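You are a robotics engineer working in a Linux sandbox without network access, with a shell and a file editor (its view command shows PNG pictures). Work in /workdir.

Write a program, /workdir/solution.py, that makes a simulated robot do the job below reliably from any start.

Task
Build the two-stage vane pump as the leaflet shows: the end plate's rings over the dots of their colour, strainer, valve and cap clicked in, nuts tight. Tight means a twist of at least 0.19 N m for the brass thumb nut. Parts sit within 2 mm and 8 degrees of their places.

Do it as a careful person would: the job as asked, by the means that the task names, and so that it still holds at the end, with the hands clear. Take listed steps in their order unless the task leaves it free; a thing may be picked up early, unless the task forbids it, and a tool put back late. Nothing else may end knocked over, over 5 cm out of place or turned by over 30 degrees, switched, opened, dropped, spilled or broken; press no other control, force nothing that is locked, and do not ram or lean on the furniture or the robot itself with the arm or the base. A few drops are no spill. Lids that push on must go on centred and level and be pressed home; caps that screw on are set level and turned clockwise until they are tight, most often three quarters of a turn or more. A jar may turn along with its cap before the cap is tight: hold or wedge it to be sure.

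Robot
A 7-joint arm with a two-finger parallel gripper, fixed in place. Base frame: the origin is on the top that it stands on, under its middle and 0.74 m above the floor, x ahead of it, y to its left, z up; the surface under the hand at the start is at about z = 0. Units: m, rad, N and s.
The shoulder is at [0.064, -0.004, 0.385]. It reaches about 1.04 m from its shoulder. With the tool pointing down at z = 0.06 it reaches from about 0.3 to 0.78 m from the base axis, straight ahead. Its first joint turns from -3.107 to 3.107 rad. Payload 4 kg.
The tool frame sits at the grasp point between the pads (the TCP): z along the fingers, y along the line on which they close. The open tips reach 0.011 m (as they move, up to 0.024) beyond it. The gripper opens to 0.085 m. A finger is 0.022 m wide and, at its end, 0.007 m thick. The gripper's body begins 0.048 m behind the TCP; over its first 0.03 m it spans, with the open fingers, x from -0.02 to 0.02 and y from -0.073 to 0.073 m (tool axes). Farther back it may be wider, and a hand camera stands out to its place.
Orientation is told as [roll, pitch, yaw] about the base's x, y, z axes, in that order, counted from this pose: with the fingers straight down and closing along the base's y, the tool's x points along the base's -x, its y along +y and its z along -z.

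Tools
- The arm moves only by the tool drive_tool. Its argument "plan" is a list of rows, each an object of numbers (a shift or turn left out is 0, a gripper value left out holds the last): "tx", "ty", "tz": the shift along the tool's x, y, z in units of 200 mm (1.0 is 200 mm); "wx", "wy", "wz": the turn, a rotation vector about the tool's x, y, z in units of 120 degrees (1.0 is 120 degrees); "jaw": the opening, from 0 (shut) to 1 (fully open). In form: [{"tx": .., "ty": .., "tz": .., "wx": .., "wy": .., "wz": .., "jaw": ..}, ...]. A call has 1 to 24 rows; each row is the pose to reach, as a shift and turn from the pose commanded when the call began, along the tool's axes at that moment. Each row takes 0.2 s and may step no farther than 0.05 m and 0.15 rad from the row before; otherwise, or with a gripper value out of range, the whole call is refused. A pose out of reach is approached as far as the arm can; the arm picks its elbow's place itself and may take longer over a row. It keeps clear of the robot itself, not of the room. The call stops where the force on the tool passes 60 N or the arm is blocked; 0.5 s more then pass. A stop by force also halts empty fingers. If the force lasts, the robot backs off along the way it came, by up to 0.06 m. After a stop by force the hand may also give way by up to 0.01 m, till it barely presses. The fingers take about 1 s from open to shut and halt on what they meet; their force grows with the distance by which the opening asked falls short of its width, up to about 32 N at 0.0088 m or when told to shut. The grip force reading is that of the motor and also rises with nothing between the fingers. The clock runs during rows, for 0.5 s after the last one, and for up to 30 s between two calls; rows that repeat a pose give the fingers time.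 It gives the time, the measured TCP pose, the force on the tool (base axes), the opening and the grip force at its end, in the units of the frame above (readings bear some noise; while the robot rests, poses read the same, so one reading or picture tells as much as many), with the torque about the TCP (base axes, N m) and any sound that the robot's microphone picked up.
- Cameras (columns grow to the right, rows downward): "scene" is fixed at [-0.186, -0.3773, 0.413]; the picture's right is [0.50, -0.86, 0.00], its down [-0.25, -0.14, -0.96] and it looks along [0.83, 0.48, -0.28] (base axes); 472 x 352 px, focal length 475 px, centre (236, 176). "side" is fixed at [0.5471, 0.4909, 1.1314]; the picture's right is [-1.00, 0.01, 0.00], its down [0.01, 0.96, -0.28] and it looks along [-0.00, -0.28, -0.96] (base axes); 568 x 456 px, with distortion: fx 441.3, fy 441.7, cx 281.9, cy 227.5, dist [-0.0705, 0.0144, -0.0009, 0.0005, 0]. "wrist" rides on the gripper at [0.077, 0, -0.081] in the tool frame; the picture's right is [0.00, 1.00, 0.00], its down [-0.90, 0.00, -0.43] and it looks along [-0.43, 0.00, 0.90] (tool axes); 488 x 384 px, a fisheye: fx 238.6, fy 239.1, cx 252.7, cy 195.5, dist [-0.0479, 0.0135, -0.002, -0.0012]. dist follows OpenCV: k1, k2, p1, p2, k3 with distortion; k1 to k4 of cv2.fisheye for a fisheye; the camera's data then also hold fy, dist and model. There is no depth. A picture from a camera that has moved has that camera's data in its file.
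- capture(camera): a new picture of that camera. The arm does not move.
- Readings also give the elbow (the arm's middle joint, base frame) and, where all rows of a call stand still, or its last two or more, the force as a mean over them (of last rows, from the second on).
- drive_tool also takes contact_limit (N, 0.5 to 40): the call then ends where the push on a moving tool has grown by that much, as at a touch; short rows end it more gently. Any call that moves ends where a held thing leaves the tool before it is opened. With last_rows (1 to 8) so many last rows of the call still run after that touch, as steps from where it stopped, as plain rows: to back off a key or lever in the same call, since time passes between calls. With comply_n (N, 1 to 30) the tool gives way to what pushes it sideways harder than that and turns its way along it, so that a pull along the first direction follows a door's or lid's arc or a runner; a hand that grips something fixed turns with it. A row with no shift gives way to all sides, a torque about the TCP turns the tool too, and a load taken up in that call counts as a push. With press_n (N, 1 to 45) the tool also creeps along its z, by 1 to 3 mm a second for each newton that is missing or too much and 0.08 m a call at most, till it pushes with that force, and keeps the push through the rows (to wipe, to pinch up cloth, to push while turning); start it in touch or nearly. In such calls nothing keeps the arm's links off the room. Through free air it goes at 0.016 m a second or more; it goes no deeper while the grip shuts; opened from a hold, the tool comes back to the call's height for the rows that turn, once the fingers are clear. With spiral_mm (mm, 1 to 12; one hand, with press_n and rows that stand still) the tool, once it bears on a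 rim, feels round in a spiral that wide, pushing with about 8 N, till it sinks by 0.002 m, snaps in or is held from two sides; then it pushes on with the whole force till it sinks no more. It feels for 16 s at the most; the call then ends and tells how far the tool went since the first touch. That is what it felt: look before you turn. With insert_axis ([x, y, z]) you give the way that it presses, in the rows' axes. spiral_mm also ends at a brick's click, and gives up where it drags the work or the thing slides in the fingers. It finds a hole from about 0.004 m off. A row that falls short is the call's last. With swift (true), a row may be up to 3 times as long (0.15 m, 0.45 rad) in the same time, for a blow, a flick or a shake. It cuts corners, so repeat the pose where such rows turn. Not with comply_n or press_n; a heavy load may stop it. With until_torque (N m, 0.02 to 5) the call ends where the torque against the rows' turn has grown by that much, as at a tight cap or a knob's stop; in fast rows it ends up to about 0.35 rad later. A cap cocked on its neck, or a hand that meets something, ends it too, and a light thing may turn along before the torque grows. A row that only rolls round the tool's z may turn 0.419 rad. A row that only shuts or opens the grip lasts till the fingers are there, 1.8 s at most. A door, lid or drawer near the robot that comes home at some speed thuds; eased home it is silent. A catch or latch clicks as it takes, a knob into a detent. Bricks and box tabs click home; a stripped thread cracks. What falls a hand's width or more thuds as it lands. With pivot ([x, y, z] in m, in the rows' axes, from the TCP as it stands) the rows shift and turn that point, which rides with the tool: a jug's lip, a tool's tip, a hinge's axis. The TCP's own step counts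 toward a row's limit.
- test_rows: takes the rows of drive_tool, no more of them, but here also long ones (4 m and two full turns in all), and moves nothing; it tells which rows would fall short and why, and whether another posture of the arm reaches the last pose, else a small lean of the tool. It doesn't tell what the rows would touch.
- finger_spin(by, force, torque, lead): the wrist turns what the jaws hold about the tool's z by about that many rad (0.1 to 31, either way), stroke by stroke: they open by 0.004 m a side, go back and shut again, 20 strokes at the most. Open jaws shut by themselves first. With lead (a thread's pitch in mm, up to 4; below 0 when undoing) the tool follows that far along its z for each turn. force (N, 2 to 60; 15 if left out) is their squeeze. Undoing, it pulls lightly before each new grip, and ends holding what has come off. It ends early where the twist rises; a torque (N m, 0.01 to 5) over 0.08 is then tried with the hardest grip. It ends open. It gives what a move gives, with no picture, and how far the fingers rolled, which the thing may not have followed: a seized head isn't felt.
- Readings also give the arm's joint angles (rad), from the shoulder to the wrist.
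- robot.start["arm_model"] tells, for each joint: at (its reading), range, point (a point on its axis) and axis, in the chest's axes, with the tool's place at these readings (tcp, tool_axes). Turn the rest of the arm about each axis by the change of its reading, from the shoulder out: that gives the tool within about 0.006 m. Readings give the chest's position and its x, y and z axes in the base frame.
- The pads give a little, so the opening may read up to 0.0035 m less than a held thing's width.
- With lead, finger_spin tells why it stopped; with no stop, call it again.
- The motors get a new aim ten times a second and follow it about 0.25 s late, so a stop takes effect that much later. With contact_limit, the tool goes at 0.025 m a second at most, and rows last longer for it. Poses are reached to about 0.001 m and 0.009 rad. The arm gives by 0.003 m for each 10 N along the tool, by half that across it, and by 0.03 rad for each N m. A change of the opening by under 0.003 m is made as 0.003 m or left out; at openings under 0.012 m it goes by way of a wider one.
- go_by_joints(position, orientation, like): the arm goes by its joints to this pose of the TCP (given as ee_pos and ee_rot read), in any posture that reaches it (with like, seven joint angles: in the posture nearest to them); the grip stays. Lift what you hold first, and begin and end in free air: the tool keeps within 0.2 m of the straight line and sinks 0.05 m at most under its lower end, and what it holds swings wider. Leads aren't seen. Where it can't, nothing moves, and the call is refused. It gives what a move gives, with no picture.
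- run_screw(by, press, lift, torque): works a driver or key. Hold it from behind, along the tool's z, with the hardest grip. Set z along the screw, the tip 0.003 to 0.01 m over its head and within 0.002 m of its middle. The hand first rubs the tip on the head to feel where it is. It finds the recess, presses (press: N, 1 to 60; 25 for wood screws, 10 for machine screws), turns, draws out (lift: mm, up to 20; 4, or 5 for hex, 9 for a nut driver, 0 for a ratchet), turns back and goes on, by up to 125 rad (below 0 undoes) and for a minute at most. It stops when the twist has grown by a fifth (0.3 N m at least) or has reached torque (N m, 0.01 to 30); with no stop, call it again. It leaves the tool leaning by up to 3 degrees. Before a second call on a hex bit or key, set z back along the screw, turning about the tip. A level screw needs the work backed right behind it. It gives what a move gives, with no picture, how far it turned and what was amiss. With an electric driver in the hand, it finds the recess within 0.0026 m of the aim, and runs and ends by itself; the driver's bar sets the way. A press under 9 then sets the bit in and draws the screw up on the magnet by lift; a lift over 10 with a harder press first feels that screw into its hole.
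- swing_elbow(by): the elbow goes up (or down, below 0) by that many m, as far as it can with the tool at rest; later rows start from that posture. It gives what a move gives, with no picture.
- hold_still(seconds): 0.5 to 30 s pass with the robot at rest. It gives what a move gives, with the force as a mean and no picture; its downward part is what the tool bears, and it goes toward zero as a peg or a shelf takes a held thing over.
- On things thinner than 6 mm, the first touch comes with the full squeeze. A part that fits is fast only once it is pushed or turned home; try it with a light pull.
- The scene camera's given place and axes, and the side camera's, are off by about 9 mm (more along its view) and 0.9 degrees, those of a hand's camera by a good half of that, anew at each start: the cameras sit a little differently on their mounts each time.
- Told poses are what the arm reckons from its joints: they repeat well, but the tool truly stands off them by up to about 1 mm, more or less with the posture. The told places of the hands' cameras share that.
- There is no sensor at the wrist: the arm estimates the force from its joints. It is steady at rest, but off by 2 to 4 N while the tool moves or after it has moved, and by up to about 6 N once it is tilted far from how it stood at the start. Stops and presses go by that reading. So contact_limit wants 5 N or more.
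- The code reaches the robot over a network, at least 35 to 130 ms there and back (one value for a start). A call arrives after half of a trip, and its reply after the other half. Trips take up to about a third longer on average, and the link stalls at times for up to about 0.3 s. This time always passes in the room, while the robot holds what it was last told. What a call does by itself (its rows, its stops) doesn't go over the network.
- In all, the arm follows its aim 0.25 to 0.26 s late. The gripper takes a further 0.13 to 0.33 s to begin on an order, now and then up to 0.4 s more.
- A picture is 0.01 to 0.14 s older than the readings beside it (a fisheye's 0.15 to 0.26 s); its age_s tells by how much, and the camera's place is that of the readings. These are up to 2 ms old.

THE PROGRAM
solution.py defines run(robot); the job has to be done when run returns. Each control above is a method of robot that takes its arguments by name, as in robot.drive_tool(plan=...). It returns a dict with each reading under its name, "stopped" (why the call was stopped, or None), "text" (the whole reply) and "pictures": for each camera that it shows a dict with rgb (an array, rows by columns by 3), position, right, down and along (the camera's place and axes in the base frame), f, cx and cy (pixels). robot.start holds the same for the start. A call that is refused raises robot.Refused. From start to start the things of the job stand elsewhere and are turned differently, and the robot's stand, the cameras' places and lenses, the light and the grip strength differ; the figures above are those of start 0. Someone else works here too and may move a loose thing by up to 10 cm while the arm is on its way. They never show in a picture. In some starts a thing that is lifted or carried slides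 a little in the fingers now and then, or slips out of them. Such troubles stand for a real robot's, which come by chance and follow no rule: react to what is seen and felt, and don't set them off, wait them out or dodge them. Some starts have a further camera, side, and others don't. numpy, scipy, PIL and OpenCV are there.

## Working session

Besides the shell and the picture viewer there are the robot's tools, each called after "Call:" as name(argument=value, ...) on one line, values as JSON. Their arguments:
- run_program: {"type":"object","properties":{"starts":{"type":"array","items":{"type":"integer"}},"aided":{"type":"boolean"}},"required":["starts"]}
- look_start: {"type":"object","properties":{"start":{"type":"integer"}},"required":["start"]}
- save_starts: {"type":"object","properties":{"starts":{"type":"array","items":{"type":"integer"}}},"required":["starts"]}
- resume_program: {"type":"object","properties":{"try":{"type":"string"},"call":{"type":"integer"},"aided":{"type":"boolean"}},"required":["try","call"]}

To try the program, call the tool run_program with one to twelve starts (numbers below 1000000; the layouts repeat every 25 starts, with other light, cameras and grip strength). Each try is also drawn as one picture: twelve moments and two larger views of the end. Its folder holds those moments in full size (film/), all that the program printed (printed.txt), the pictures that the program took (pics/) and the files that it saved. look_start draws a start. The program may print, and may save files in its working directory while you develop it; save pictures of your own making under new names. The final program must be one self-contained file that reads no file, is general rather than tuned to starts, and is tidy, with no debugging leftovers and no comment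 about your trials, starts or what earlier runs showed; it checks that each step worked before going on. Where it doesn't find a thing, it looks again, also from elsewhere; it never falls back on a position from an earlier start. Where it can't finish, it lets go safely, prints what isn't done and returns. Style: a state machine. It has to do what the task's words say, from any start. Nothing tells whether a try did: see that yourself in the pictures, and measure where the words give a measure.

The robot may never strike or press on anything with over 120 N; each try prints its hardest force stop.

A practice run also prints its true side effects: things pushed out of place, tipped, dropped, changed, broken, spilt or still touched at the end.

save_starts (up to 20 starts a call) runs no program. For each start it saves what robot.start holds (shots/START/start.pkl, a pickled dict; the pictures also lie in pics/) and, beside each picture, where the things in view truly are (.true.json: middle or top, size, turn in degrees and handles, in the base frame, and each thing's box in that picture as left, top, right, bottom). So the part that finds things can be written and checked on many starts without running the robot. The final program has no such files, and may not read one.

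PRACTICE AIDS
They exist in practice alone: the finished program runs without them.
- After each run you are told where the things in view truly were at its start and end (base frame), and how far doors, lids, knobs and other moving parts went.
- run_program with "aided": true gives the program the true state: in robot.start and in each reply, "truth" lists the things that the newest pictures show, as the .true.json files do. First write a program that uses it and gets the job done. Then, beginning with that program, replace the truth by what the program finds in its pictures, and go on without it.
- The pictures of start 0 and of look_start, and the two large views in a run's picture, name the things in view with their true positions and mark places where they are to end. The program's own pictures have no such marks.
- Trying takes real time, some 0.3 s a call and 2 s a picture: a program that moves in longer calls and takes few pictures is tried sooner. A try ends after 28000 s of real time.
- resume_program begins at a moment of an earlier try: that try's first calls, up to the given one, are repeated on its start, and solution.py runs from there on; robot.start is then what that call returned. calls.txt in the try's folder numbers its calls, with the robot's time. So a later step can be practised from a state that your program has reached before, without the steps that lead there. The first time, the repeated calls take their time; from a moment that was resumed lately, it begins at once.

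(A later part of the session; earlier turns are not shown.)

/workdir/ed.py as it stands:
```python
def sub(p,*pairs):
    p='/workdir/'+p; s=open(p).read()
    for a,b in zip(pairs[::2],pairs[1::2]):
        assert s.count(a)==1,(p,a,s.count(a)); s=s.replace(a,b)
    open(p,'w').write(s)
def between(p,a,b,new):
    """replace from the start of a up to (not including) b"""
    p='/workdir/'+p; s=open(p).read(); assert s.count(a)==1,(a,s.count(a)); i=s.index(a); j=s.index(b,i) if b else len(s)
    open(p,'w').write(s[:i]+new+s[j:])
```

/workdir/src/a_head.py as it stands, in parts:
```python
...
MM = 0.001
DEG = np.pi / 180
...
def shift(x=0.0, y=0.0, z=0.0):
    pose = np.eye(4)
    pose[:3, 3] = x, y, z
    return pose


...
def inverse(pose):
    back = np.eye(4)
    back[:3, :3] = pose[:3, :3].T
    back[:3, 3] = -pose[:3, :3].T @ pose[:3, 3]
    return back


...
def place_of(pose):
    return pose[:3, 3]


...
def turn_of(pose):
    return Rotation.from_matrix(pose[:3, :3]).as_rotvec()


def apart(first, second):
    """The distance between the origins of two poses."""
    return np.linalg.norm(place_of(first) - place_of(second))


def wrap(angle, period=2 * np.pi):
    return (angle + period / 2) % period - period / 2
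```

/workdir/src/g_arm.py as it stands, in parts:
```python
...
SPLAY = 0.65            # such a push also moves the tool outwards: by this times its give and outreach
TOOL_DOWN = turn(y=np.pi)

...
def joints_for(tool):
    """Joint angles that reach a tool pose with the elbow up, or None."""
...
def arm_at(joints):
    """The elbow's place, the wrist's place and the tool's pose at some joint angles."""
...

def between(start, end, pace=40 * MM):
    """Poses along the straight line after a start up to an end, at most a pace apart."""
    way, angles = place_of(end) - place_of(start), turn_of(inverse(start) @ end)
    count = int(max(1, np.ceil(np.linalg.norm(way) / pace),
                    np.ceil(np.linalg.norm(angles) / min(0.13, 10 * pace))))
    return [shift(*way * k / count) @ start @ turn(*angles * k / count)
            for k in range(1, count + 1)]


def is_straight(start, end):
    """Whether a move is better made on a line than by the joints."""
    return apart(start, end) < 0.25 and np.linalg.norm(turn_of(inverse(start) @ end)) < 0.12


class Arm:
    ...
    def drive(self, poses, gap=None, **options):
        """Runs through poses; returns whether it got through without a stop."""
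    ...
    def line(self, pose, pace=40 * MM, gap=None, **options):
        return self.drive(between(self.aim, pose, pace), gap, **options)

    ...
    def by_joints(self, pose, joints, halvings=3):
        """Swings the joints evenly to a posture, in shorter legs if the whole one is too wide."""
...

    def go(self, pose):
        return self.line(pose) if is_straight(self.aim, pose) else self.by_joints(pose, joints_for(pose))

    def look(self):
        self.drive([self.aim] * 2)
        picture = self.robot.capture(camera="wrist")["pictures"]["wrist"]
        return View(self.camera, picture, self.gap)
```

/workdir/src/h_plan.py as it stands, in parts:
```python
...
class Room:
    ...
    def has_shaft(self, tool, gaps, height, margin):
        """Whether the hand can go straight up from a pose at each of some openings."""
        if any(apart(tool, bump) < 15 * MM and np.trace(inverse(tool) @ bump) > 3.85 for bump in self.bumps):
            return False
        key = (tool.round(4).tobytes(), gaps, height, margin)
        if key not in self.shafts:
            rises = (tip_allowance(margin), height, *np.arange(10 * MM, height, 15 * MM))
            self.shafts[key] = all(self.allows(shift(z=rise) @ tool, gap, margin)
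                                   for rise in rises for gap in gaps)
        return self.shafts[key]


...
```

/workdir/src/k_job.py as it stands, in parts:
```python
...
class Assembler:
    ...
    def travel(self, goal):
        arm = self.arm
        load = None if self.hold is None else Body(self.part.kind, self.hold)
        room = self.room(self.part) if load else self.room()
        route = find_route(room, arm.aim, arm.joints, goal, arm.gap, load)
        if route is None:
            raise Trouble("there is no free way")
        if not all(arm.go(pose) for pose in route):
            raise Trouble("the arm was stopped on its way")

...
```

```bash
cd /workdir && export OMP_NUM_THREADS=1; cat > e1.py <<'E'
from ed import *
between('src/g_arm.py','    def go(self','    def look(self','''    def glide(self, pose, joints):
        """Takes the tool along the way that it would go by the joints, but at the carrying pace."""
        tools = [arm_at(posture)[2] for posture in np.linspace(self.joints, joints, 200)]
        error, path = place_of(self.aim) - place_of(tools[0]), [self.aim]
        for share, tool in zip(np.linspace(1, 0, len(tools)), tools):
            tool = shift(*share * error) @ tool
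            if not share or apart(tool, path[-1]) > CARRY_PACE or angle_between(tool, path[-1]) > 0.07:
                path.append(tool)
        return self.drive(path[1:]) and apart(self.tool, pose) < 5 * MM

    def go(self, pose, loaded):
        """One leg of a route.  A load goes slowly, unless the wrist is too near to being straight."""
        joints = joints_for(pose)
        if is_straight(self.aim, pose):
            return self.line(pose, CARRY_PACE if loaded else 40 * MM)
        if loaded and abs(self.joints[2]) < 0.2 and is_bent(self.joints[5], joints[5]):
            done = self.glide(pose, joints); print('   glide', done, self.joints - joints, angle_between(self.tool, pose), file=LEGS)  # dev
            return done  # dev
            return self.glide(pose, joints)
        return self.by_joints(pose, joints)

''')
sub('src/g_arm.py','''def between(start, end''','''def is_bent(*angles):
    """Whether a joint keeps well to one side of zero."""
    return min(angles) > 0.15 or max(angles) < -0.15


def between(start, end''',
'np.linalg.norm(turn_of(inverse(start) @ end)) < 0.12','angle_between(start, end) < 0.12',
'''TOOL_DOWN = ''','''CARRY_PACE = 11 * MM    # in a row
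TOOL_DOWN = ''')
sub('src/a_head.py','''def wrap(''','''def angle_between(first, second):
    return np.arccos(np.clip((np.sum(first[:3, :3] * second[:3, :3]) - 1) / 2, -1, 1))


def wrap(''')
sub('src/h_plan.py','np.trace(inverse(tool) @ bump) > 3.85','angle_between(tool, bump) < 22 * DEG')
sub('src/k_job.py','arm.go(pose) for','arm.go(pose, bool(load)) for')
E
python3 e1.py; rm resume.json; python3 mk.py x_tab.py x_dev.py
```

```text
ATTR? astype
```

Call:
run_program(starts=[17,18,21,22,2,4,8,16,23,24], aided=true)

```text
start 17: the program ran to its end; ended at 1498 s after 634 calls; force stops 0; side effects: none; picture: runs/033_start17/film.png
truly, at the start (base frame, m): tall stator middle [0.46, 0.396, 0.015], turned -170.0 degrees; tall rotor middle [0.456, 0.192, 0.015], turned 51.0 degrees; middle plate middle [0.397, 0.001, 0.016], turned -103.0 degrees; short stator middle [0.759, 0.351, 0.009], turned -65.0 degrees; short rotor middle [0.605, 0.484, 0.009], turned 26.0 degrees; end plate middle [0.485, -0.019, 0.017], turned -103.0 degrees; steel spacer middle [0.57, 0.082, 0.008], turned 16.0 degrees; steel spacer middle [0.183, 0.128, 0.008], turned 139.0 degrees; inlet strainer middle [0.663, 0.114, 0.009], turned 78.0 degrees; exhaust valve middle [0.375, 0.221, 0.009], turned 10.0 degrees; shaft cap middle [0.619, 0.057, 0.009], turned 140.0 degrees; brass thumb nut middle [0.473, -0.178, 0.007], turned -23.0 degrees; brass thumb nut middle [0.356, -0.117, 0.007], turned -86.0 degrees; plate rest middle [0.441, -0.009, 0.006], turned -103.0 degrees; valve holder middle [0.347, 0.092, 0.006], turned -135.0 degrees; pump leaflet middle [0.767, 0.001, 0.133], turned -136.0 degrees
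truly, at the end (base frame, m): tall stator middle [0.523, 0.169, 0.053], turned -135.0 degrees; tall rotor middle [0.522, 0.171, 0.053], turned 46.0 degrees; middle plate middle [0.523, 0.169, 0.072], turned -135.0 degrees; short stator middle [0.523, 0.169, 0.085], turned -135.0 degrees; short rotor middle [0.522, 0.171, 0.085], turned 45.0 degrees; end plate middle [0.523, 0.169, 0.099], turned -135.0 degrees; steel spacer middle [0.491, 0.137, 0.112], turned 139.0 degrees; inlet strainer middle [0.542, 0.188, 0.107], turned -120.0 degrees; exhaust valve middle [0.505, 0.151, 0.107], turned -127.0 degrees; shaft cap middle [0.523, 0.169, 0.108], turned -174.0 degrees; brass thumb nut middle [0.491, 0.137, 0.127], turned 20.0 degrees; brass thumb nut middle [0.556, 0.202, 0.127], turned -68.0 degrees; valve holder middle [0.347, 0.092, 0.006], turned -135.0 degrees; plate rest middle [0.441, -0.009, 0.006], turned -103.0 degrees; vane holder middle [0.612, 0.321, 0.007], turned -130.0 degrees
grasp: the fingers haven't got the valve

start 18: the program ran to its end; ended at 735 s after 407 calls; force stops 0; side effects: none; picture: runs/033_start18/film.png
truly, at the start (base frame, m): tall stator middle [0.588, 0.464, 0.015], turned -46.0 degrees; tall rotor middle [0.893, 0.154, 0.015], turned 22.0 degrees; tall vane middle [0.472, 0.363, 0.023], turned -130.0 degrees; tall vane middle [0.452, 0.34, 0.023], turned -130.0 degrees; middle plate middle [0.35, -0.012, 0.016], turned -127.0 degrees; short stator middle [0.738, 0.277, 0.009], turned -123.0 degrees; short rotor middle [0.711, 0.445, 0.009], turned 158.0 degrees; short vane middle [0.713, 0.087, 0.009], turned 7.0 degrees; short vane middle [0.373, 0.158, 0.009], turned 166.0 degrees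; end plate middle [0.423, -0.066, 0.017], turned -127.0 degrees; steel spacer middle [0.243, 0.085, 0.008], turned -167.0 degrees; steel spacer middle [0.249, -0.084, 0.008], turned 82.0 degrees; inlet strainer middle [0.559, 0.034, 0.009], turned -135.0 degrees; exhaust valve middle [0.393, -0.185, 0.009], turned 79.0 degrees; shaft cap middle [0.381, 0.225, 0.009], turned -113.0 degrees; brass thumb nut middle [0.461, -0.141, 0.007], turned -7.0 degrees
truly, at the end (base frame, m): tall stator middle [0.488, 0.134, 0.053], turned 45.0 degrees; tall rotor middle [0.486, 0.136, 0.053], turned 46.0 degrees; middle plate middle [0.488, 0.134, 0.072], turned -135.0 degrees; short stator middle [0.488, 0.135, 0.085], turned -135.0 degrees; short rotor middle [0.486, 0.136, 0.085], turned -136.0 degrees; end plate middle [0.488, 0.134, 0.099], turned -135.0 degrees; steel spacer middle [0.243, 0.085, 0.008], turned -167.0 degrees; steel spacer middle [0.249, -0.084, 0.008], turned 82.0 degrees; inlet strainer middle [0.559, 0.034, 0.009], turned -135.0 degrees; exhaust valve middle [0.362, -0.177, 0.011], turned -51.0 degrees; shaft cap middle [0.488, 0.134, 0.108], turned -98.0 degrees; brass thumb nut middle [0.461, -0.141, 0.007], turned -7.0 degrees; brass thumb nut middle [0.501, 0.066, 0.007], turned -94.0 degrees; valve holder middle [0.311, 0.057, 0.006], turned -135.0 degrees; plate rest middle [0.387, -0.039, 0.006], turned -127.0 degrees; vane holder middle [0.443, 0.328, 0.007], turned -130.0 degrees
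approach: there is no free way
survey: there is no free way
survey: there is no free way
survey: there is no free way
survey: there is no free way
survey: there is no free way
survey: there is no free way
Not done: valve, strainer, spacer, spacer, nut, nut

start 21: the program ran to its end; ended at 1400 s after 593 calls; force stops 0; side effects: none; picture: runs/033_start21/film.png
truly, at the start (base frame, m): tall stator middle [0.688, 0.176, 0.015], turned -79.0 degrees; tall rotor middle [0.385, 0.207, 0.015], turned -99.0 degrees; tall vane middle [0.589, 0.395, 0.023], turned -162.0 degrees; tall vane middle [0.561, 0.385, 0.023], turned -162.0 degrees; middle plate middle [0.417, 0.044, 0.016], turned -138.0 degrees; short stator middle [0.877, 0.372, 0.009], turned -141.0 degrees; short rotor middle [0.796, 0.28, 0.009], turned 87.0 degrees; short vane middle [0.43, 0.315, 0.009], turned -169.0 degrees; end plate middle [0.478, -0.022, 0.017], turned -138.0 degrees; steel spacer middle [0.576, 0.057, 0.008], turned 53.0 degrees; steel spacer middle [0.593, 0.139, 0.008], turned 17.0 degrees; inlet strainer middle [0.285, 0.104, 0.009], turned -84.0 degrees; exhaust valve middle [0.392, -0.061, 0.009], turned 177.0 degrees; shaft cap middle [0.417, -0.11, 0.009], turned 106.0 degrees; brass thumb nut middle [0.314, -0.038, 0.007], turned 67.0 degrees; brass thumb nut middle [0.229, -0.011, 0.007], turned -162.0 degrees
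truly, at the end (base frame, m): tall stator middle [0.523, 0.17, 0.053], turned -136.0 degrees; tall rotor middle [0.522, 0.171, 0.053], turned -135.0 degrees; middle plate middle [0.523, 0.169, 0.072], turned -135.0 degrees; short stator middle [0.524, 0.17, 0.085], turned -135.0 degrees; short rotor middle [0.522, 0.171, 0.085], turned 45.0 degrees; end plate middle [0.523, 0.169, 0.099], turned -135.0 degrees; steel spacer middle [0.491, 0.137, 0.112], turned 99.0 degrees; steel spacer middle [0.556, 0.202, 0.112], turned 62.0 degrees; inlet strainer middle [0.541, 0.188, 0.107], turned -120.0 degrees; exhaust valve middle [0.505, 0.151, 0.107], turned -108.0 degrees; shaft cap middle [0.523, 0.169, 0.108], turned 166.0 degrees; brass thumb nut middle [0.556, 0.202, 0.127], turned 86.0 degrees; brass thumb nut middle [0.491, 0.137, 0.127], turned -160.0 degrees; valve holder middle [0.347, 0.092, 0.006], turned -135.0 degrees; plate rest middle [0.447, 0.011, 0.006], turned -138.0 degrees; vane holder middle [0.547, 0.381, 0.007], turned -162.0 degrees
bring: there is no free way

start 22: the program ran to its end; ended at 1301 s after 749 calls; force stops 0; side effects: none; picture: runs/033_start22/film.png
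truly, at the start (base frame, m): tall stator middle [0.616, 0.174, 0.015], turned -74.0 degrees; tall rotor middle [0.334, 0.386, 0.015], turned 172.0 degrees; tall vane middle [0.526, 0.34, 0.023], turned -120.0 degrees; tall vane middle [0.511, 0.314, 0.023], turned -120.0 degrees; middle plate middle [0.32, -0.062, 0.016], turned -144.0 degrees; short stator middle [0.871, 0.178, 0.009], turned 158.0 degrees; short rotor middle [0.764, 0.272, 0.009], turned -7.0 degrees; short vane middle [0.501, 0.06, 0.009], turned 14.0 degrees; end plate middle [0.373, -0.134, 0.017], turned -144.0 degrees; steel spacer middle [0.392, 0.006, 0.008], turned 70.0 degrees; steel spacer middle [0.264, -0.228, 0.008], turned -101.0 degrees; inlet strainer middle [0.513, -0.067, 0.009], turned -108.0 degrees; exhaust valve middle [0.545, 0.073, 0.009], turned 162.0 degrees; shaft cap middle [0.342, 0.212, 0.009], turned -55.0 degrees; brass thumb nut middle [0.22, 0.235, 0.007], turned -74.0 degrees; brass thumb nut middle [0.169, -0.134, 0.007], turned -72.0 degrees
truly, at the end (base frame, m): tall stator middle [0.452, 0.099, 0.053], turned -135.0 degrees; tall rotor middle [0.451, 0.101, 0.053], turned -135.0 degrees; tall vane middle [0.44, 0.09, 0.053], turned -135.0 degrees; tall vane middle [0.461, 0.111, 0.053], turned -134.0 degrees; middle plate middle [0.452, 0.098, 0.072], turned -135.0 degrees; short stator middle [0.452, 0.099, 0.085], turned -135.0 degrees; short rotor middle [0.451, 0.101, 0.085], turned 46.0 degrees; short vane middle [0.461, 0.111, 0.085], turned -134.0 degrees; end plate middle [0.453, 0.099, 0.099], turned -135.0 degrees; steel spacer middle [0.392, 0.006, 0.008], turned 70.0 degrees; steel spacer middle [0.264, -0.228, 0.008], turned -101.0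 degrees; inlet strainer middle [0.471, 0.118, 0.107], turned -121.0 degrees; exhaust valve middle [0.434, 0.081, 0.107], turned -124.0 degrees; shaft cap middle [0.453, 0.099, 0.108], turned -39.0 degrees; brass thumb nut middle [0.22, 0.235, 0.007], turned -74.0 degrees; brass thumb nut middle [0.169, -0.134, 0.007], turned -72.0 degrees
approach: the spacer isn't where it was
approach: the spacer isn't where it was
approach: the spacer isn't where it was
approach: the spacer isn't where it was
approach: the spacer isn't where it was
approach: the spacer isn't where it was
approach: the spacer isn't where it was
Not done: spacer, spacer, nut, nut

start 2: the program ran to its end; ended at 1377 s after 562 calls; force stops 0; side effects: none; picture: runs/033_start2/film.png
truly, at the start (base frame, m): tall stator middle [0.482, 0.46, 0.015], turned -129.0 degrees; tall rotor middle [0.383, 0.15, 0.015], turned 18.0 degrees; tall vane middle [0.561, 0.334, 0.023], turned -127.0 degrees; middle plate middle [0.359, -0.017, 0.016], turned -145.0 degrees; short stator middle [0.677, 0.4, 0.009], turned -132.0 degrees; short rotor middle [0.683, 0.089, 0.009], turned -27.0 degrees; short vane middle [0.52, 0.049, 0.009], turned 117.0 degrees; end plate middle [0.411, -0.091, 0.017], turned -145.0 degrees; steel spacer middle [0.267, 0.196, 0.008], turned -75.0 degrees; steel spacer middle [0.54, 0.076, 0.008], turned 7.0 degrees; inlet strainer middle [0.47, 0.328, 0.009], turned -62.0 degrees; exhaust valve middle [0.484, -0.032, 0.009], turned -33.0 degrees; shaft cap middle [0.421, 0.053, 0.014], turned 135.0 degrees; brass thumb nut middle [0.358, -0.222, 0.007], turned -150.0 degrees; brass thumb nut middle [0.249, -0.119, 0.007], turned -2.0 degrees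; vane holder middle [0.534, 0.298, 0.007], turned -127.0 degrees
truly, at the end (base frame, m): tall stator middle [0.488, 0.134, 0.053], turned -135.0 degrees; middle plate middle [0.488, 0.134, 0.072], turned -135.0 degrees; short stator middle [0.488, 0.134, 0.085], turned -135.0 degrees; short rotor middle [0.487, 0.136, 0.085], turned 45.0 degrees; end plate middle [0.488, 0.134, 0.099], turned -135.0 degrees; steel spacer middle [0.456, 0.102, 0.112], turned -76.0 degrees; steel spacer middle [0.521, 0.167, 0.112], turned 67.0 degrees; inlet strainer middle [0.507, 0.153, 0.107], turned -123.0 degrees; exhaust valve middle [0.47, 0.116, 0.107], turned 42.0 degrees; shaft cap middle [0.488, 0.134, 0.108], turned 15.0 degrees; brass thumb nut middle [0.455, 0.102, 0.127], turned -115.0 degrees; brass thumb nut middle [0.52, 0.167, 0.127], turned 36.0 degrees; valve holder middle [0.311, 0.057, 0.006], turned -135.0 degrees; plate rest middle [0.385, -0.054, 0.006], turned -145.0 degrees; vane holder middle [0.536, 0.301, 0.007], turned -130.0 degrees; pump leaflet middle [0.703, -0.108, 0.133], turned -130.0 degrees

start 4: the program ran to its end; ended at 1876 s after 806 calls; force stops 0; side effects: none; picture: runs/033_start4/film.png
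truly, at the start (base frame, m): tall stator middle [0.632, 0.171, 0.015], turned -40.0 degrees; tall rotor middle [0.545, 0.399, 0.015], turned 42.0 degrees; middle plate middle [0.357, -0.031, 0.016], turned -157.0 degrees; short stator middle [0.722, 0.499, 0.009], turned -72.0 degrees; short rotor middle [0.749, 0.171, 0.009], turned -80.0 degrees; end plate middle [0.392, -0.114, 0.017], turned -157.0 degrees; steel spacer middle [0.444, 0.199, 0.008], turned -83.0 degrees; steel spacer middle [0.509, 0.005, 0.008], turned 72.0 degrees; inlet strainer middle [0.391, 0.161, 0.009], turned -11.0 degrees; exhaust valve middle [0.565, 0.07, 0.009], turned 84.0 degrees; shaft cap middle [0.427, 0.076, 0.017], turned 26.0 degrees; brass thumb nut middle [0.46, 0.013, 0.007], turned 56.0 degrees; brass thumb nut middle [0.293, -0.167, 0.007], turned 78.0 degrees; valve holder middle [0.311, 0.057, 0.006], turned -135.0 degrees
truly, at the end (base frame, m): tall stator middle [0.488, 0.134, 0.053], turned 45.0 degrees; tall rotor middle [0.486, 0.136, 0.053], turned 45.0 degrees; middle plate middle [0.488, 0.135, 0.072], turned -135.0 degrees; short stator middle [0.488, 0.135, 0.085], turned -135.0 degrees; short rotor middle [0.486, 0.136, 0.085], turned -135.0 degrees; end plate middle [0.488, 0.135, 0.099], turned -135.0 degrees; steel spacer middle [0.52, 0.167, 0.112], turned -128.0 degrees; steel spacer middle [0.456, 0.102, 0.112], turned 118.0 degrees; inlet strainer middle [0.506, 0.153, 0.107], turned -11.0 degrees; exhaust valve middle [0.47, 0.116, 0.107], turned -117.0 degrees; shaft cap middle [0.488, 0.135, 0.108], turned 57.0 degrees; brass thumb nut middle [0.52, 0.167, 0.127], turned 27.0 degrees; brass thumb nut middle [0.455, 0.102, 0.127], turned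 109.0 degrees; valve holder middle [0.311, 0.057, 0.006], turned -135.0 degrees; plate rest middle [0.374, -0.073, 0.006], turned -157.0 degrees; vane holder middle [0.598, 0.344, 0.007], turned -171.0 degrees
approach: the tall stator isn't where it was
approach: the tall vane isn't where it was
approach: the strainer isn't where it was

start 8: the program ran to its end; ended at 1432 s after 598 calls; force stops 0; side effects: none; picture: runs/033_start8/film.png
truly, at the start (base frame, m): tall stator middle [0.718, 0.224, 0.015], turned -178.0 degrees; tall rotor middle [0.452, 0.213, 0.015], turned 51.0 degrees; tall vane middle [0.542, 0.455, 0.023], turned -137.0 degrees; tall vane middle [0.52, 0.434, 0.023], turned -137.0 degrees; middle plate middle [0.455, 0.029, 0.016], turned -141.0 degrees; short stator middle [0.793, 0.349, 0.009], turned 70.0 degrees; short rotor middle [0.906, 0.269, 0.009], turned -115.0 degrees; end plate middle [0.512, -0.042, 0.017], turned -141.0 degrees; steel spacer middle [0.355, -0.018, 0.008], turned -22.0 degrees; steel spacer middle [0.274, -0.042, 0.008], turned 167.0 degrees; inlet strainer middle [0.532, -0.158, 0.009], turned 47.0 degrees; exhaust valve middle [0.506, 0.293, 0.009], turned -121.0 degrees; shaft cap middle [0.602, 0.07, 0.009], turned 33.0 degrees; brass thumb nut middle [0.345, 0.168, 0.007], turned -97.0 degrees; brass thumb nut middle [0.382, -0.168, 0.007], turned -113.0 degrees; plate rest middle [0.483, -0.006, 0.006], turned -141.0 degrees
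truly, at the end (base frame, m): tall stator middle [0.558, 0.205, 0.053], turned -135.0 degrees; middle plate middle [0.559, 0.205, 0.072], turned -135.0 degrees; short stator middle [0.559, 0.205, 0.085], turned 45.0 degrees; short rotor middle [0.557, 0.206, 0.085], turned -135.0 degrees; end plate middle [0.559, 0.204, 0.099], turned -135.0 degrees; steel spacer middle [0.591, 0.237, 0.112], turned 23.0 degrees; steel spacer middle [0.527, 0.172, 0.112], turned -146.0 degrees; inlet strainer middle [0.577, 0.223, 0.107], turned -136.0 degrees; exhaust valve middle [0.54, 0.186, 0.107], turned -138.0 degrees; shaft cap middle [0.559, 0.204, 0.108], turned 78.0 degrees; brass thumb nut middle [0.591, 0.237, 0.127], turned -125.0 degrees; brass thumb nut middle [0.526, 0.172, 0.127], turned -48.0 degrees; valve holder middle [0.382, 0.127, 0.006], turned -135.0 degrees; plate rest middle [0.484, -0.007, 0.006], turned -141.0 degrees; yellow vial middle [0.284, -0.168, 0.037], turned -135.0 degrees; vane holder middle [0.51, 0.423, 0.007], turned -138.0 degrees

start 16: the program ran to its end; ended at 1802 s after 747 calls; force stops 0; side effects: none; picture: runs/033_start16/film.png
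truly, at the start (base frame, m): tall stator middle [0.661, 0.154, 0.015], turned 41.0 degrees; tall rotor middle [0.413, 0.246, 0.015], turned -91.0 degrees; tall vane middle [0.667, 0.411, 0.023], turned -140.0 degrees; tall vane middle [0.644, 0.392, 0.023], turned -140.0 degrees; middle plate middle [0.399, 0.021, 0.016], turned -129.0 degrees; short stator middle [0.902, 0.177, 0.009], turned -45.0 degrees; short rotor middle [0.729, 0.379, 0.009], turned 113.0 degrees; short vane middle [0.67, 0.342, 0.009], turned -116.0 degrees; short vane middle [0.675, 0.087, 0.009], turned 146.0 degrees; end plate middle [0.469, -0.036, 0.017], turned -129.0 degrees; steel spacer middle [0.305, -0.063, 0.008], turned -120.0 degrees; steel spacer middle [0.463, 0.1, 0.008], turned 75.0 degrees; inlet strainer middle [0.483, 0.227, 0.009], turned 105.0 degrees; exhaust valve middle [0.595, 0.009, 0.009], turned -10.0 degrees; shaft cap middle [0.545, 0.271, 0.011], turned -131.0 degrees; brass thumb nut middle [0.274, 0.199, 0.007], turned -120.0 degrees
truly, at the end (base frame, m): tall stator middle [0.524, 0.17, 0.053], turned 45.0 degrees; tall rotor middle [0.522, 0.171, 0.053], turned -135.0 degrees; tall vane middle [0.533, 0.182, 0.053], turned -133.0 degrees; tall vane middle [0.511, 0.161, 0.053], turned -135.0 degrees; middle plate middle [0.524, 0.169, 0.072], turned -135.0 degrees; short stator middle [0.523, 0.169, 0.085], turned 45.0 degrees; short rotor middle [0.522, 0.171, 0.085], turned 45.0 degrees; short vane middle [0.533, 0.182, 0.085], turned -135.0 degrees; short vane middle [0.511, 0.161, 0.085], turned -137.0 degrees; end plate middle [0.523, 0.17, 0.099], turned -135.0 degrees; steel spacer middle [0.491, 0.137, 0.112], turned -60.0 degrees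; steel spacer middle [0.556, 0.202, 0.112], turned -150.0 degrees; inlet strainer middle [0.542, 0.188, 0.107], turned -136.0 degrees; exhaust valve middle [0.505, 0.151, 0.107], turned 50.0 degrees; shaft cap middle [0.523, 0.17, 0.108], turned -31.0 degrees; brass thumb nut middle [0.556, 0.202, 0.127], turned -168.0 degrees
bring: the arm was stopped on its way
grasp: the tall vane didn't come up

start 23: the program ran to its end; ended at 1651 s after 733 calls; force stops 1, the hardest at 60 N; side effects: none; picture: runs/033_start23/film.png
truly, at the start (base frame, m): tall stator middle [0.891, -0.249, 0.015], turned 24.0 degrees; tall rotor middle [0.74, -0.3, 0.015], turned -50.0 degrees; tall vane middle [0.76, -0.203, 0.023], turned 170.0 degrees; tall vane middle [0.73, -0.198, 0.023], turned 170.0 degrees; middle plate middle [0.324, -0.262, 0.016], turned 170.0 degrees; short stator middle [0.793, -0.526, 0.009], turned -59.0 degrees; short rotor middle [0.586, -0.076, 0.009], turned 51.0 degrees; short vane middle [0.438, -0.223, 0.009], turned 122.0 degrees; end plate middle [0.309, -0.351, 0.017], turned 170.0 degrees; steel spacer middle [0.201, -0.257, 0.008], turned 108.0 degrees; steel spacer middle [0.263, -0.111, 0.008], turned -74.0 degrees; inlet strainer middle [0.718, -0.097, 0.009], turned 128.0 degrees; exhaust valve middle [0.453, -0.369, 0.009], turned -128.0 degrees; shaft cap middle [0.551, -0.154, 0.009], turned -151.0 degrees; brass thumb nut middle [0.544, -0.334, 0.007], turned 138.0 degrees; brass thumb nut middle [0.243, -0.175, 0.007], turned 91.0 degrees
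truly, at the end (base frame, m): tall stator middle [0.54, -0.25, 0.053], turned 0.0 degrees; tall rotor middle [0.54, -0.248, 0.053], turned 0.0 degrees; tall vane middle [0.524, -0.248, 0.053], turned -180.0 degrees; tall vane middle [0.555, -0.248, 0.053], turned -180.0 degrees; middle plate middle [0.54, -0.25, 0.072], turned -180.0 degrees; short stator middle [0.54, -0.25, 0.085], turned -180.0 degrees; short rotor middle [0.54, -0.247, 0.085], turned 0.0 degrees; short vane middle [0.555, -0.247, 0.085], turned 180.0 degrees; end plate middle [0.54, -0.25, 0.099], turned -180.0 degrees; steel spacer middle [0.494, -0.25, 0.112], turned 166.0 degrees; steel spacer middle [0.586, -0.25, 0.112], turned -44.0 degrees; inlet strainer middle [0.566, -0.25, 0.107], turned 10.0 degrees; exhaust valve middle [0.514, -0.25, 0.107], turned 42.0 degrees; shaft cap middle [0.54, -0.25, 0.108], turned -136.0 degrees; brass thumb nut middle [0.586, -0.25, 0.127], turned 156.0 degrees; brass thumb nut middle [0.494, -0.25, 0.127], turned 101.0 degrees
grasp: the tall rotor didn't come up
approach: the valve isn't where it was

start 24: the program ran to its end; ended at 1812 s after 780 calls; force stops 0; side effects: none; picture: runs/033_start24/film.png
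truly, at the start (base frame, m): tall stator middle [0.703, 0.296, 0.015], turned 45.0 degrees; tall rotor middle [0.624, 0.145, 0.015], turned 84.0 degrees; tall vane middle [0.525, 0.441, 0.023], turned -126.0 degrees; tall vane middle [0.508, 0.417, 0.023], turned -126.0 degrees; middle plate middle [0.374, 0.044, 0.016], turned -127.0 degrees; short stator middle [0.562, 0.556, 0.009], turned -122.0 degrees; short rotor middle [0.366, 0.263, 0.009], turned 119.0 degrees; short vane middle [0.604, 0.301, 0.009], turned -160.0 degrees; short vane middle [0.444, 0.297, 0.009], turned -31.0 degrees; end plate middle [0.446, -0.009, 0.017], turned -127.0 degrees; steel spacer middle [0.488, 0.127, 0.008], turned -26.0 degrees; steel spacer middle [0.166, 0.075, 0.008], turned 165.0 degrees; inlet strainer middle [0.592, 0.049, 0.009], turned -89.0 degrees; exhaust valve middle [0.314, 0.333, 0.009], turned -4.0 degrees; shaft cap middle [0.235, 0.317, 0.009], turned -97.0 degrees; brass thumb nut middle [0.432, -0.15, 0.007], turned 107.0 degrees
truly, at the end (base frame, m): tall stator middle [0.488, 0.205, 0.053], turned 45.0 degrees; tall rotor middle [0.486, 0.207, 0.053], turned 45.0 degrees; tall vane middle [0.475, 0.196, 0.053], turned -136.0 degrees; tall vane middle [0.497, 0.217, 0.053], turned -135.0 degrees; middle plate middle [0.488, 0.205, 0.072], turned -135.0 degrees; short stator middle [0.488, 0.205, 0.085], turned -135.0 degrees; short rotor middle [0.486, 0.207, 0.085], turned 46.0 degrees; short vane middle [0.476, 0.197, 0.085], turned -135.0 degrees; short vane middle [0.496, 0.217, 0.085], turned -135.0 degrees; end plate middle [0.488, 0.205, 0.099], turned -135.0 degrees; steel spacer middle [0.521, 0.238, 0.112], turned 49.0 degrees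; steel spacer middle [0.456, 0.173, 0.112], turned -180.0 degrees; inlet strainer middle [0.506, 0.223, 0.107], turned -121.0 degrees; exhaust valve middle [0.469, 0.186, 0.107], turned 33.0 degrees; shaft cap middle [0.488, 0.205, 0.108], turned -107.0 degrees; brass thumb nut middle [0.455, 0.173, 0.127], turned 137.0 degrees
grasp: the middle plate didn't come up
insert: the short rotor doesn't go in
bring: the arm was stopped on its way
approach: the valve isn't where it was
```

```bash
cd /workdir; ls; ls runs | tail -15; wc -l src/*.py; python3 an.py 033 600 | head -80
```

```text
an.py
bases.json
dev.py
e1.py
ed.py
exp.py
kv.py
lg.sh
lib0.py
mk.py
off.json
old
pics
pl.sh
runs
sheet.py
shots
solution.py
src
start0
t1.py
t15.py
t2.py
t33.py
t34.py
t40.py
t41.py
t42.py
t43.py
t44.py
t45.py
t46.py
t47.py
t48.py
tr.py
v
x_aid.py
x_col2.py
x_dev.py
x_drop.py
x_roll.py
x_tab.py
031_start15
031_start5
031_start7
031_start9
032_start9
033_start16
033_start17
033_start18
033_start2
033_start21
033_start22
033_start23
033_start24
033_start4
033_start8
    91 src/a_head.py
   176 src/b_shape.py
   172 src/c_models.py
   283 src/d_view.py
   409 src/e_find.py
   223 src/g_arm.py
   404 src/h_plan.py
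   581 src/k_job.py
  2339 total
start2 retreat calls 560 1371s real 1270 left: - | surveyed 15 missing [] ['cap 0.51 lying'] spiral@77 tall rotor -0 <119 hand tall vane sup 0.29 n 14 [ 0.3 -0 0.4] [ 0 0.2 -0 ] true[-2.4 -1 1.1] tilt 0> <129 seat tall vane sup 0.76 n 21 merit 0.13 [0 0 0.1] [-0 0 0.1] true[-0 -0.4 0.6] tilt 0> <152 seat tall vane sup 0.00 n 0 merit 0.00 [-0.1 -0 -0.5] [ 0 -0 -0] true[20.7 20.3 1.2] tilt 0> empty middle plate sup 0.66 n 87 merit 0.22 empty short stator sup 0.32 n 239 merit 0.12 spiral@299 end plate 1 empty valve sup 0.27 n 86 merit 0.11 refused 3 [ 0.48  0.62  0.04  2.42 -1.09 -0.98  0.09] [-0.05  0.81  0.    1.77  0.    0.56 -0.  ] empty stra
start4 retreat calls 805 1867s real 1688 left: - | spiral@75 tall rotor -1 <86 hover tall stator sup 0.12 n 278 merit 0.04 [ 1.3 1.2 -0 ] [ 0 -0 2.4] true[ 64.2 -53.4 1.3] tilt 0> 
   !!86 the tall stator isn't where it was ; <158 hover tall vane sup 0.49 n 83 merit 0.22 [ 1.7 -0.7 -0 ] [ -0 0 -10.3] true[ 2.3 -2.1 3.9] tilt 0> <167 hand tall vane sup 0.16 n 7 [-0.8 0 -1.1] [-0 -0.2 0 ] true[ 0.3 -0.7 2 ] tilt 1> <178 seat tall vane sup 0.64 n 14 merit 0.02 [-0 -0.3 -0.3] [-0 0 -0.3] > <191 hover tall vane sup 0.31 n 86 merit 0.00 [-2.8 -1.6 0 ] [ 0 -0 3.6] true[ 7 -22.9 2.3] tilt 12> 
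   !!191 the tall vane isn't where it was ; spiral@273 tal
start8 retreat calls 597 1424s real 1248 left: - | <75 hover short vane sup 0.63 n 127 merit 0.26 [-0.7 0.2 0 ] [-0 -0 -0.9] true[-0.4 0.8 0.8] tilt 0> spiral@136 tall stator -0 <164 seat tall vane sup 0.73 n 13 merit 0.07 [-0.1 0.1 -0.5] [0 0 0.1] true[-24.3 237.7 -28.9] tilt 0> <196 seat tall vane sup 0.00 n 4 merit 0.00 [0 0 0] [0 0 0] true[21.6 21.5 0.6] tilt 0> empty middle plate sup 0.74 n 162 merit 0.23 empty short rotor sup 0.18 n 206 merit 0.10 empty short stator sup 0.33 n 240 merit 0.13 empty strainer sup 0.45 n 104 merit 0.16 spiral@542 nut 4
start16 retreat calls 746 1793s real 1941 left: - | 
   !!91 the arm was stopped on its way heard: thud | row 8: the held thing left the tool; the commanded pose is now the measured one; surveyed 13 missing [] ['short vane 0.59 lying'] 
   !!173 the tall vane didn't come up row 3: the held thing left the tool; the commanded pose is now the measured one; surveyed 13 missing [] ['tall vane 0.69 lying', 'short vane 0.65 lying'] touch@245 tall vane -0.9 <277 seat tall vane sup 0.56 n 16 merit 0.00 [ 0.2 -0 1.9] [ 0 0 -0.1] true[-0.1 -0.1 -0.2] tilt 0> empty middle plate sup 0.75 n 185 merit 0.24 empty short rotor sup 0.19 n 205 merit 0.10 empty sho
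start17 retreat calls 633 1490s real 1329 left: - | empty tall stator sup 0.47 n 235 merit 0.11 <114 hand tall vane sup 0.28 n 13 [0.2 0 0.4] [-0 -0.2 0 ] true[0.3 0.9 1 ] tilt 1> <124 seat tall vane sup 0.44 n 11 merit 0.00 [-0 0 -0.2] [ 0 0 -0.1] true[109.1 174.2 -28.7] tilt 0> <149 hand tall vane sup 0.74 n 37 [ 1 -0.3 1.4] [-0 0.8 -0 ] true[-0.7 -0.5 -7.6] tilt 0> <157 seat tall vane sup 0.79 n 6 merit 0.00 [-0.2 0 -1.6] [-0 -0 0] true[20.8 20.9 2.8] tilt 0> empty middle plate sup 0.41 n 47 merit 0.15 empty short stator sup 0.41 n 237 merit 0.14 drag@218 drawn None [-1.2 1.8 0.7] <231 hover short stator sup 0.79 n 296 merit 0.69 [-1.3 3.4 0
start18 retreat calls 405 725s real 849 left: valve | <147 seat tall vane sup 0.73 n 14 merit 0.00 [-0.1 0.2 -0.7] [ 0 -0 0.1] true[-25.1 217.2 -28.5] tilt 0> spiral@174 tall vane -0 <180 seat tall vane sup 0.41 n 12 merit 0.00 [-0 0.1 -0.1] [ 0 -0 0.2] true[20.8 21 0.8] tilt 0> empty middle plate sup 0.72 n 162 merit 0.22 empty short rotor sup 0.18 n 208 merit 0.10 spiral@251 short stator -0 empty valve sup 0.25 n 90 merit 0.12 
   !!384 there is no free way ; 
   !!387 there is no free way ; 
   !!390 there is no free way ; 
   !!393 there is no free way ; 
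   !!396 there is no free way ; 
   !!399 there is no free way ; 
   !!402 there is no f
start21 retreat calls 592 1390s real 1439 left: - | 
   !!65 there is no free way ; put_away@66 spiral@118 tall stator -1 <149 seat tall vane sup 0.55 n 8 merit 0.11 [-0 0 -0] [-0 0 -0.1] true[0.3 0.6 1 ] tilt 0> <171 seat tall vane sup 0.00 n 0 merit 0.00 [-0.3 0 -2.4] [ 0 -0 0] true[-0.1 0.1 3.4] tilt 0> empty middle plate sup 0.49 n 56 merit 0.19 empty short rotor sup 0.17 n 203 merit 0.09 empty short stator sup 0.36 n 203 merit 0.17 empty valve sup 0.25 n 88 merit 0.11 empty strainer sup 0.38 n 102 merit 0.15 spiral@537 nut 5
start22 retreat calls 747 1299s real 1252 left: spacer | spiral@110 tall stator -1 <141 seat tall vane sup 0.00 n 0 merit 0.00 [-0 0.1 -0 ] [-0 0 -0.1] true[0.4 0.4 1 ] tilt 0> <170 seat tall vane sup 0.90 n 14 merit 0.00 [ 0 -0.2 0.3] [-0 0 -0.2] true[0.3 0 0.6] tilt 0> empty middle plate sup 0.59 n 66 merit 0.21 empty short rotor sup 0.17 n 206 merit 0.09 empty short stator sup 0.33 n 189 merit 0.13 refused 2 [ 0.17  0.95  0.04  1.36  0.87  0.36 -0.79] [ 0.01  0.49  0.    2.34  1.55 -0.3  -0.82] <272 hover short vane sup 0.79 n 78 merit 0.62 [ 0.8 -0.4 -0 ] [ -0 0 -12] true[ 0.5 -0.1 0.9] tilt 0> <353 hand cap sup 0.62 n 162 [-0.4 -0.2 1.6] [ 0 0.
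start23 retreat calls 732 1644s real 1471 left: - | 
   !!67 the tall rotor didn't come up row 3: the held thing left the tool; the commanded pose is now the measured one; drag@134 drawn None [ 2.7 -0.2 0.6] <147 hover tall stator sup 0.82 n 261 merit 0.73 [-2.9 1.9 0 ] [-0 0 -5.6] true[-0.8 -0.5 0.4] tilt 0> spiral@169 tall stator 3 <189 hand tall vane sup 0.24 n 8 [-0.4 0 -0.8] [ 0 0.2 -0 ] true[-2.7 -0.1 -1 ] tilt 0> <200 seat tall vane sup 0.58 n 11 merit 0.00 [-0 -0.2 -0.2] [-0 0 -0.2] true[-1.1 -1.2 1 ] tilt 0> <209 seat tall vane sup 0.58 n 138 merit 0.12 [-0.6 0.1 0.1] [ 0 -0 0.6] true[-1.6 -0.9 0.7] tilt 0> <231 seat tall vane sup 0.00
start24 retreat calls 778 1804s real 1625 left: - | <131 seat tall vane sup 0.83 n 7 merit 0.14 [-0.1 0.1 -0.7] [ 0 0 -0.1] true[ 0.4 -0.5 1.6] tilt 0> <156 seat tall vane sup 0.42 n 15 merit 0.00 [0 0.1 0 ] [-0 -0 0.1] true[-0.8 -0.6 0.9] tilt 0> empty middle plate sup 0.56 n 89 merit 0.18 
   !!173 the middle plate didn't come up row 3: the held thing left the tool; the commanded pose is now the measured one; empty short rotor sup 0.19 n 220 merit 0.10 <251 hand short rotor sup 0.28 n 213 [-1.3 0.4 -1.2] [-0 -0.1 -0.1] true[ 1 1.8 -11.1] tilt 0> spiral@259 short rotor 13 spiral@262 short rotor 13 spiral@265 short rotor 12 spiral@268 short rot
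```

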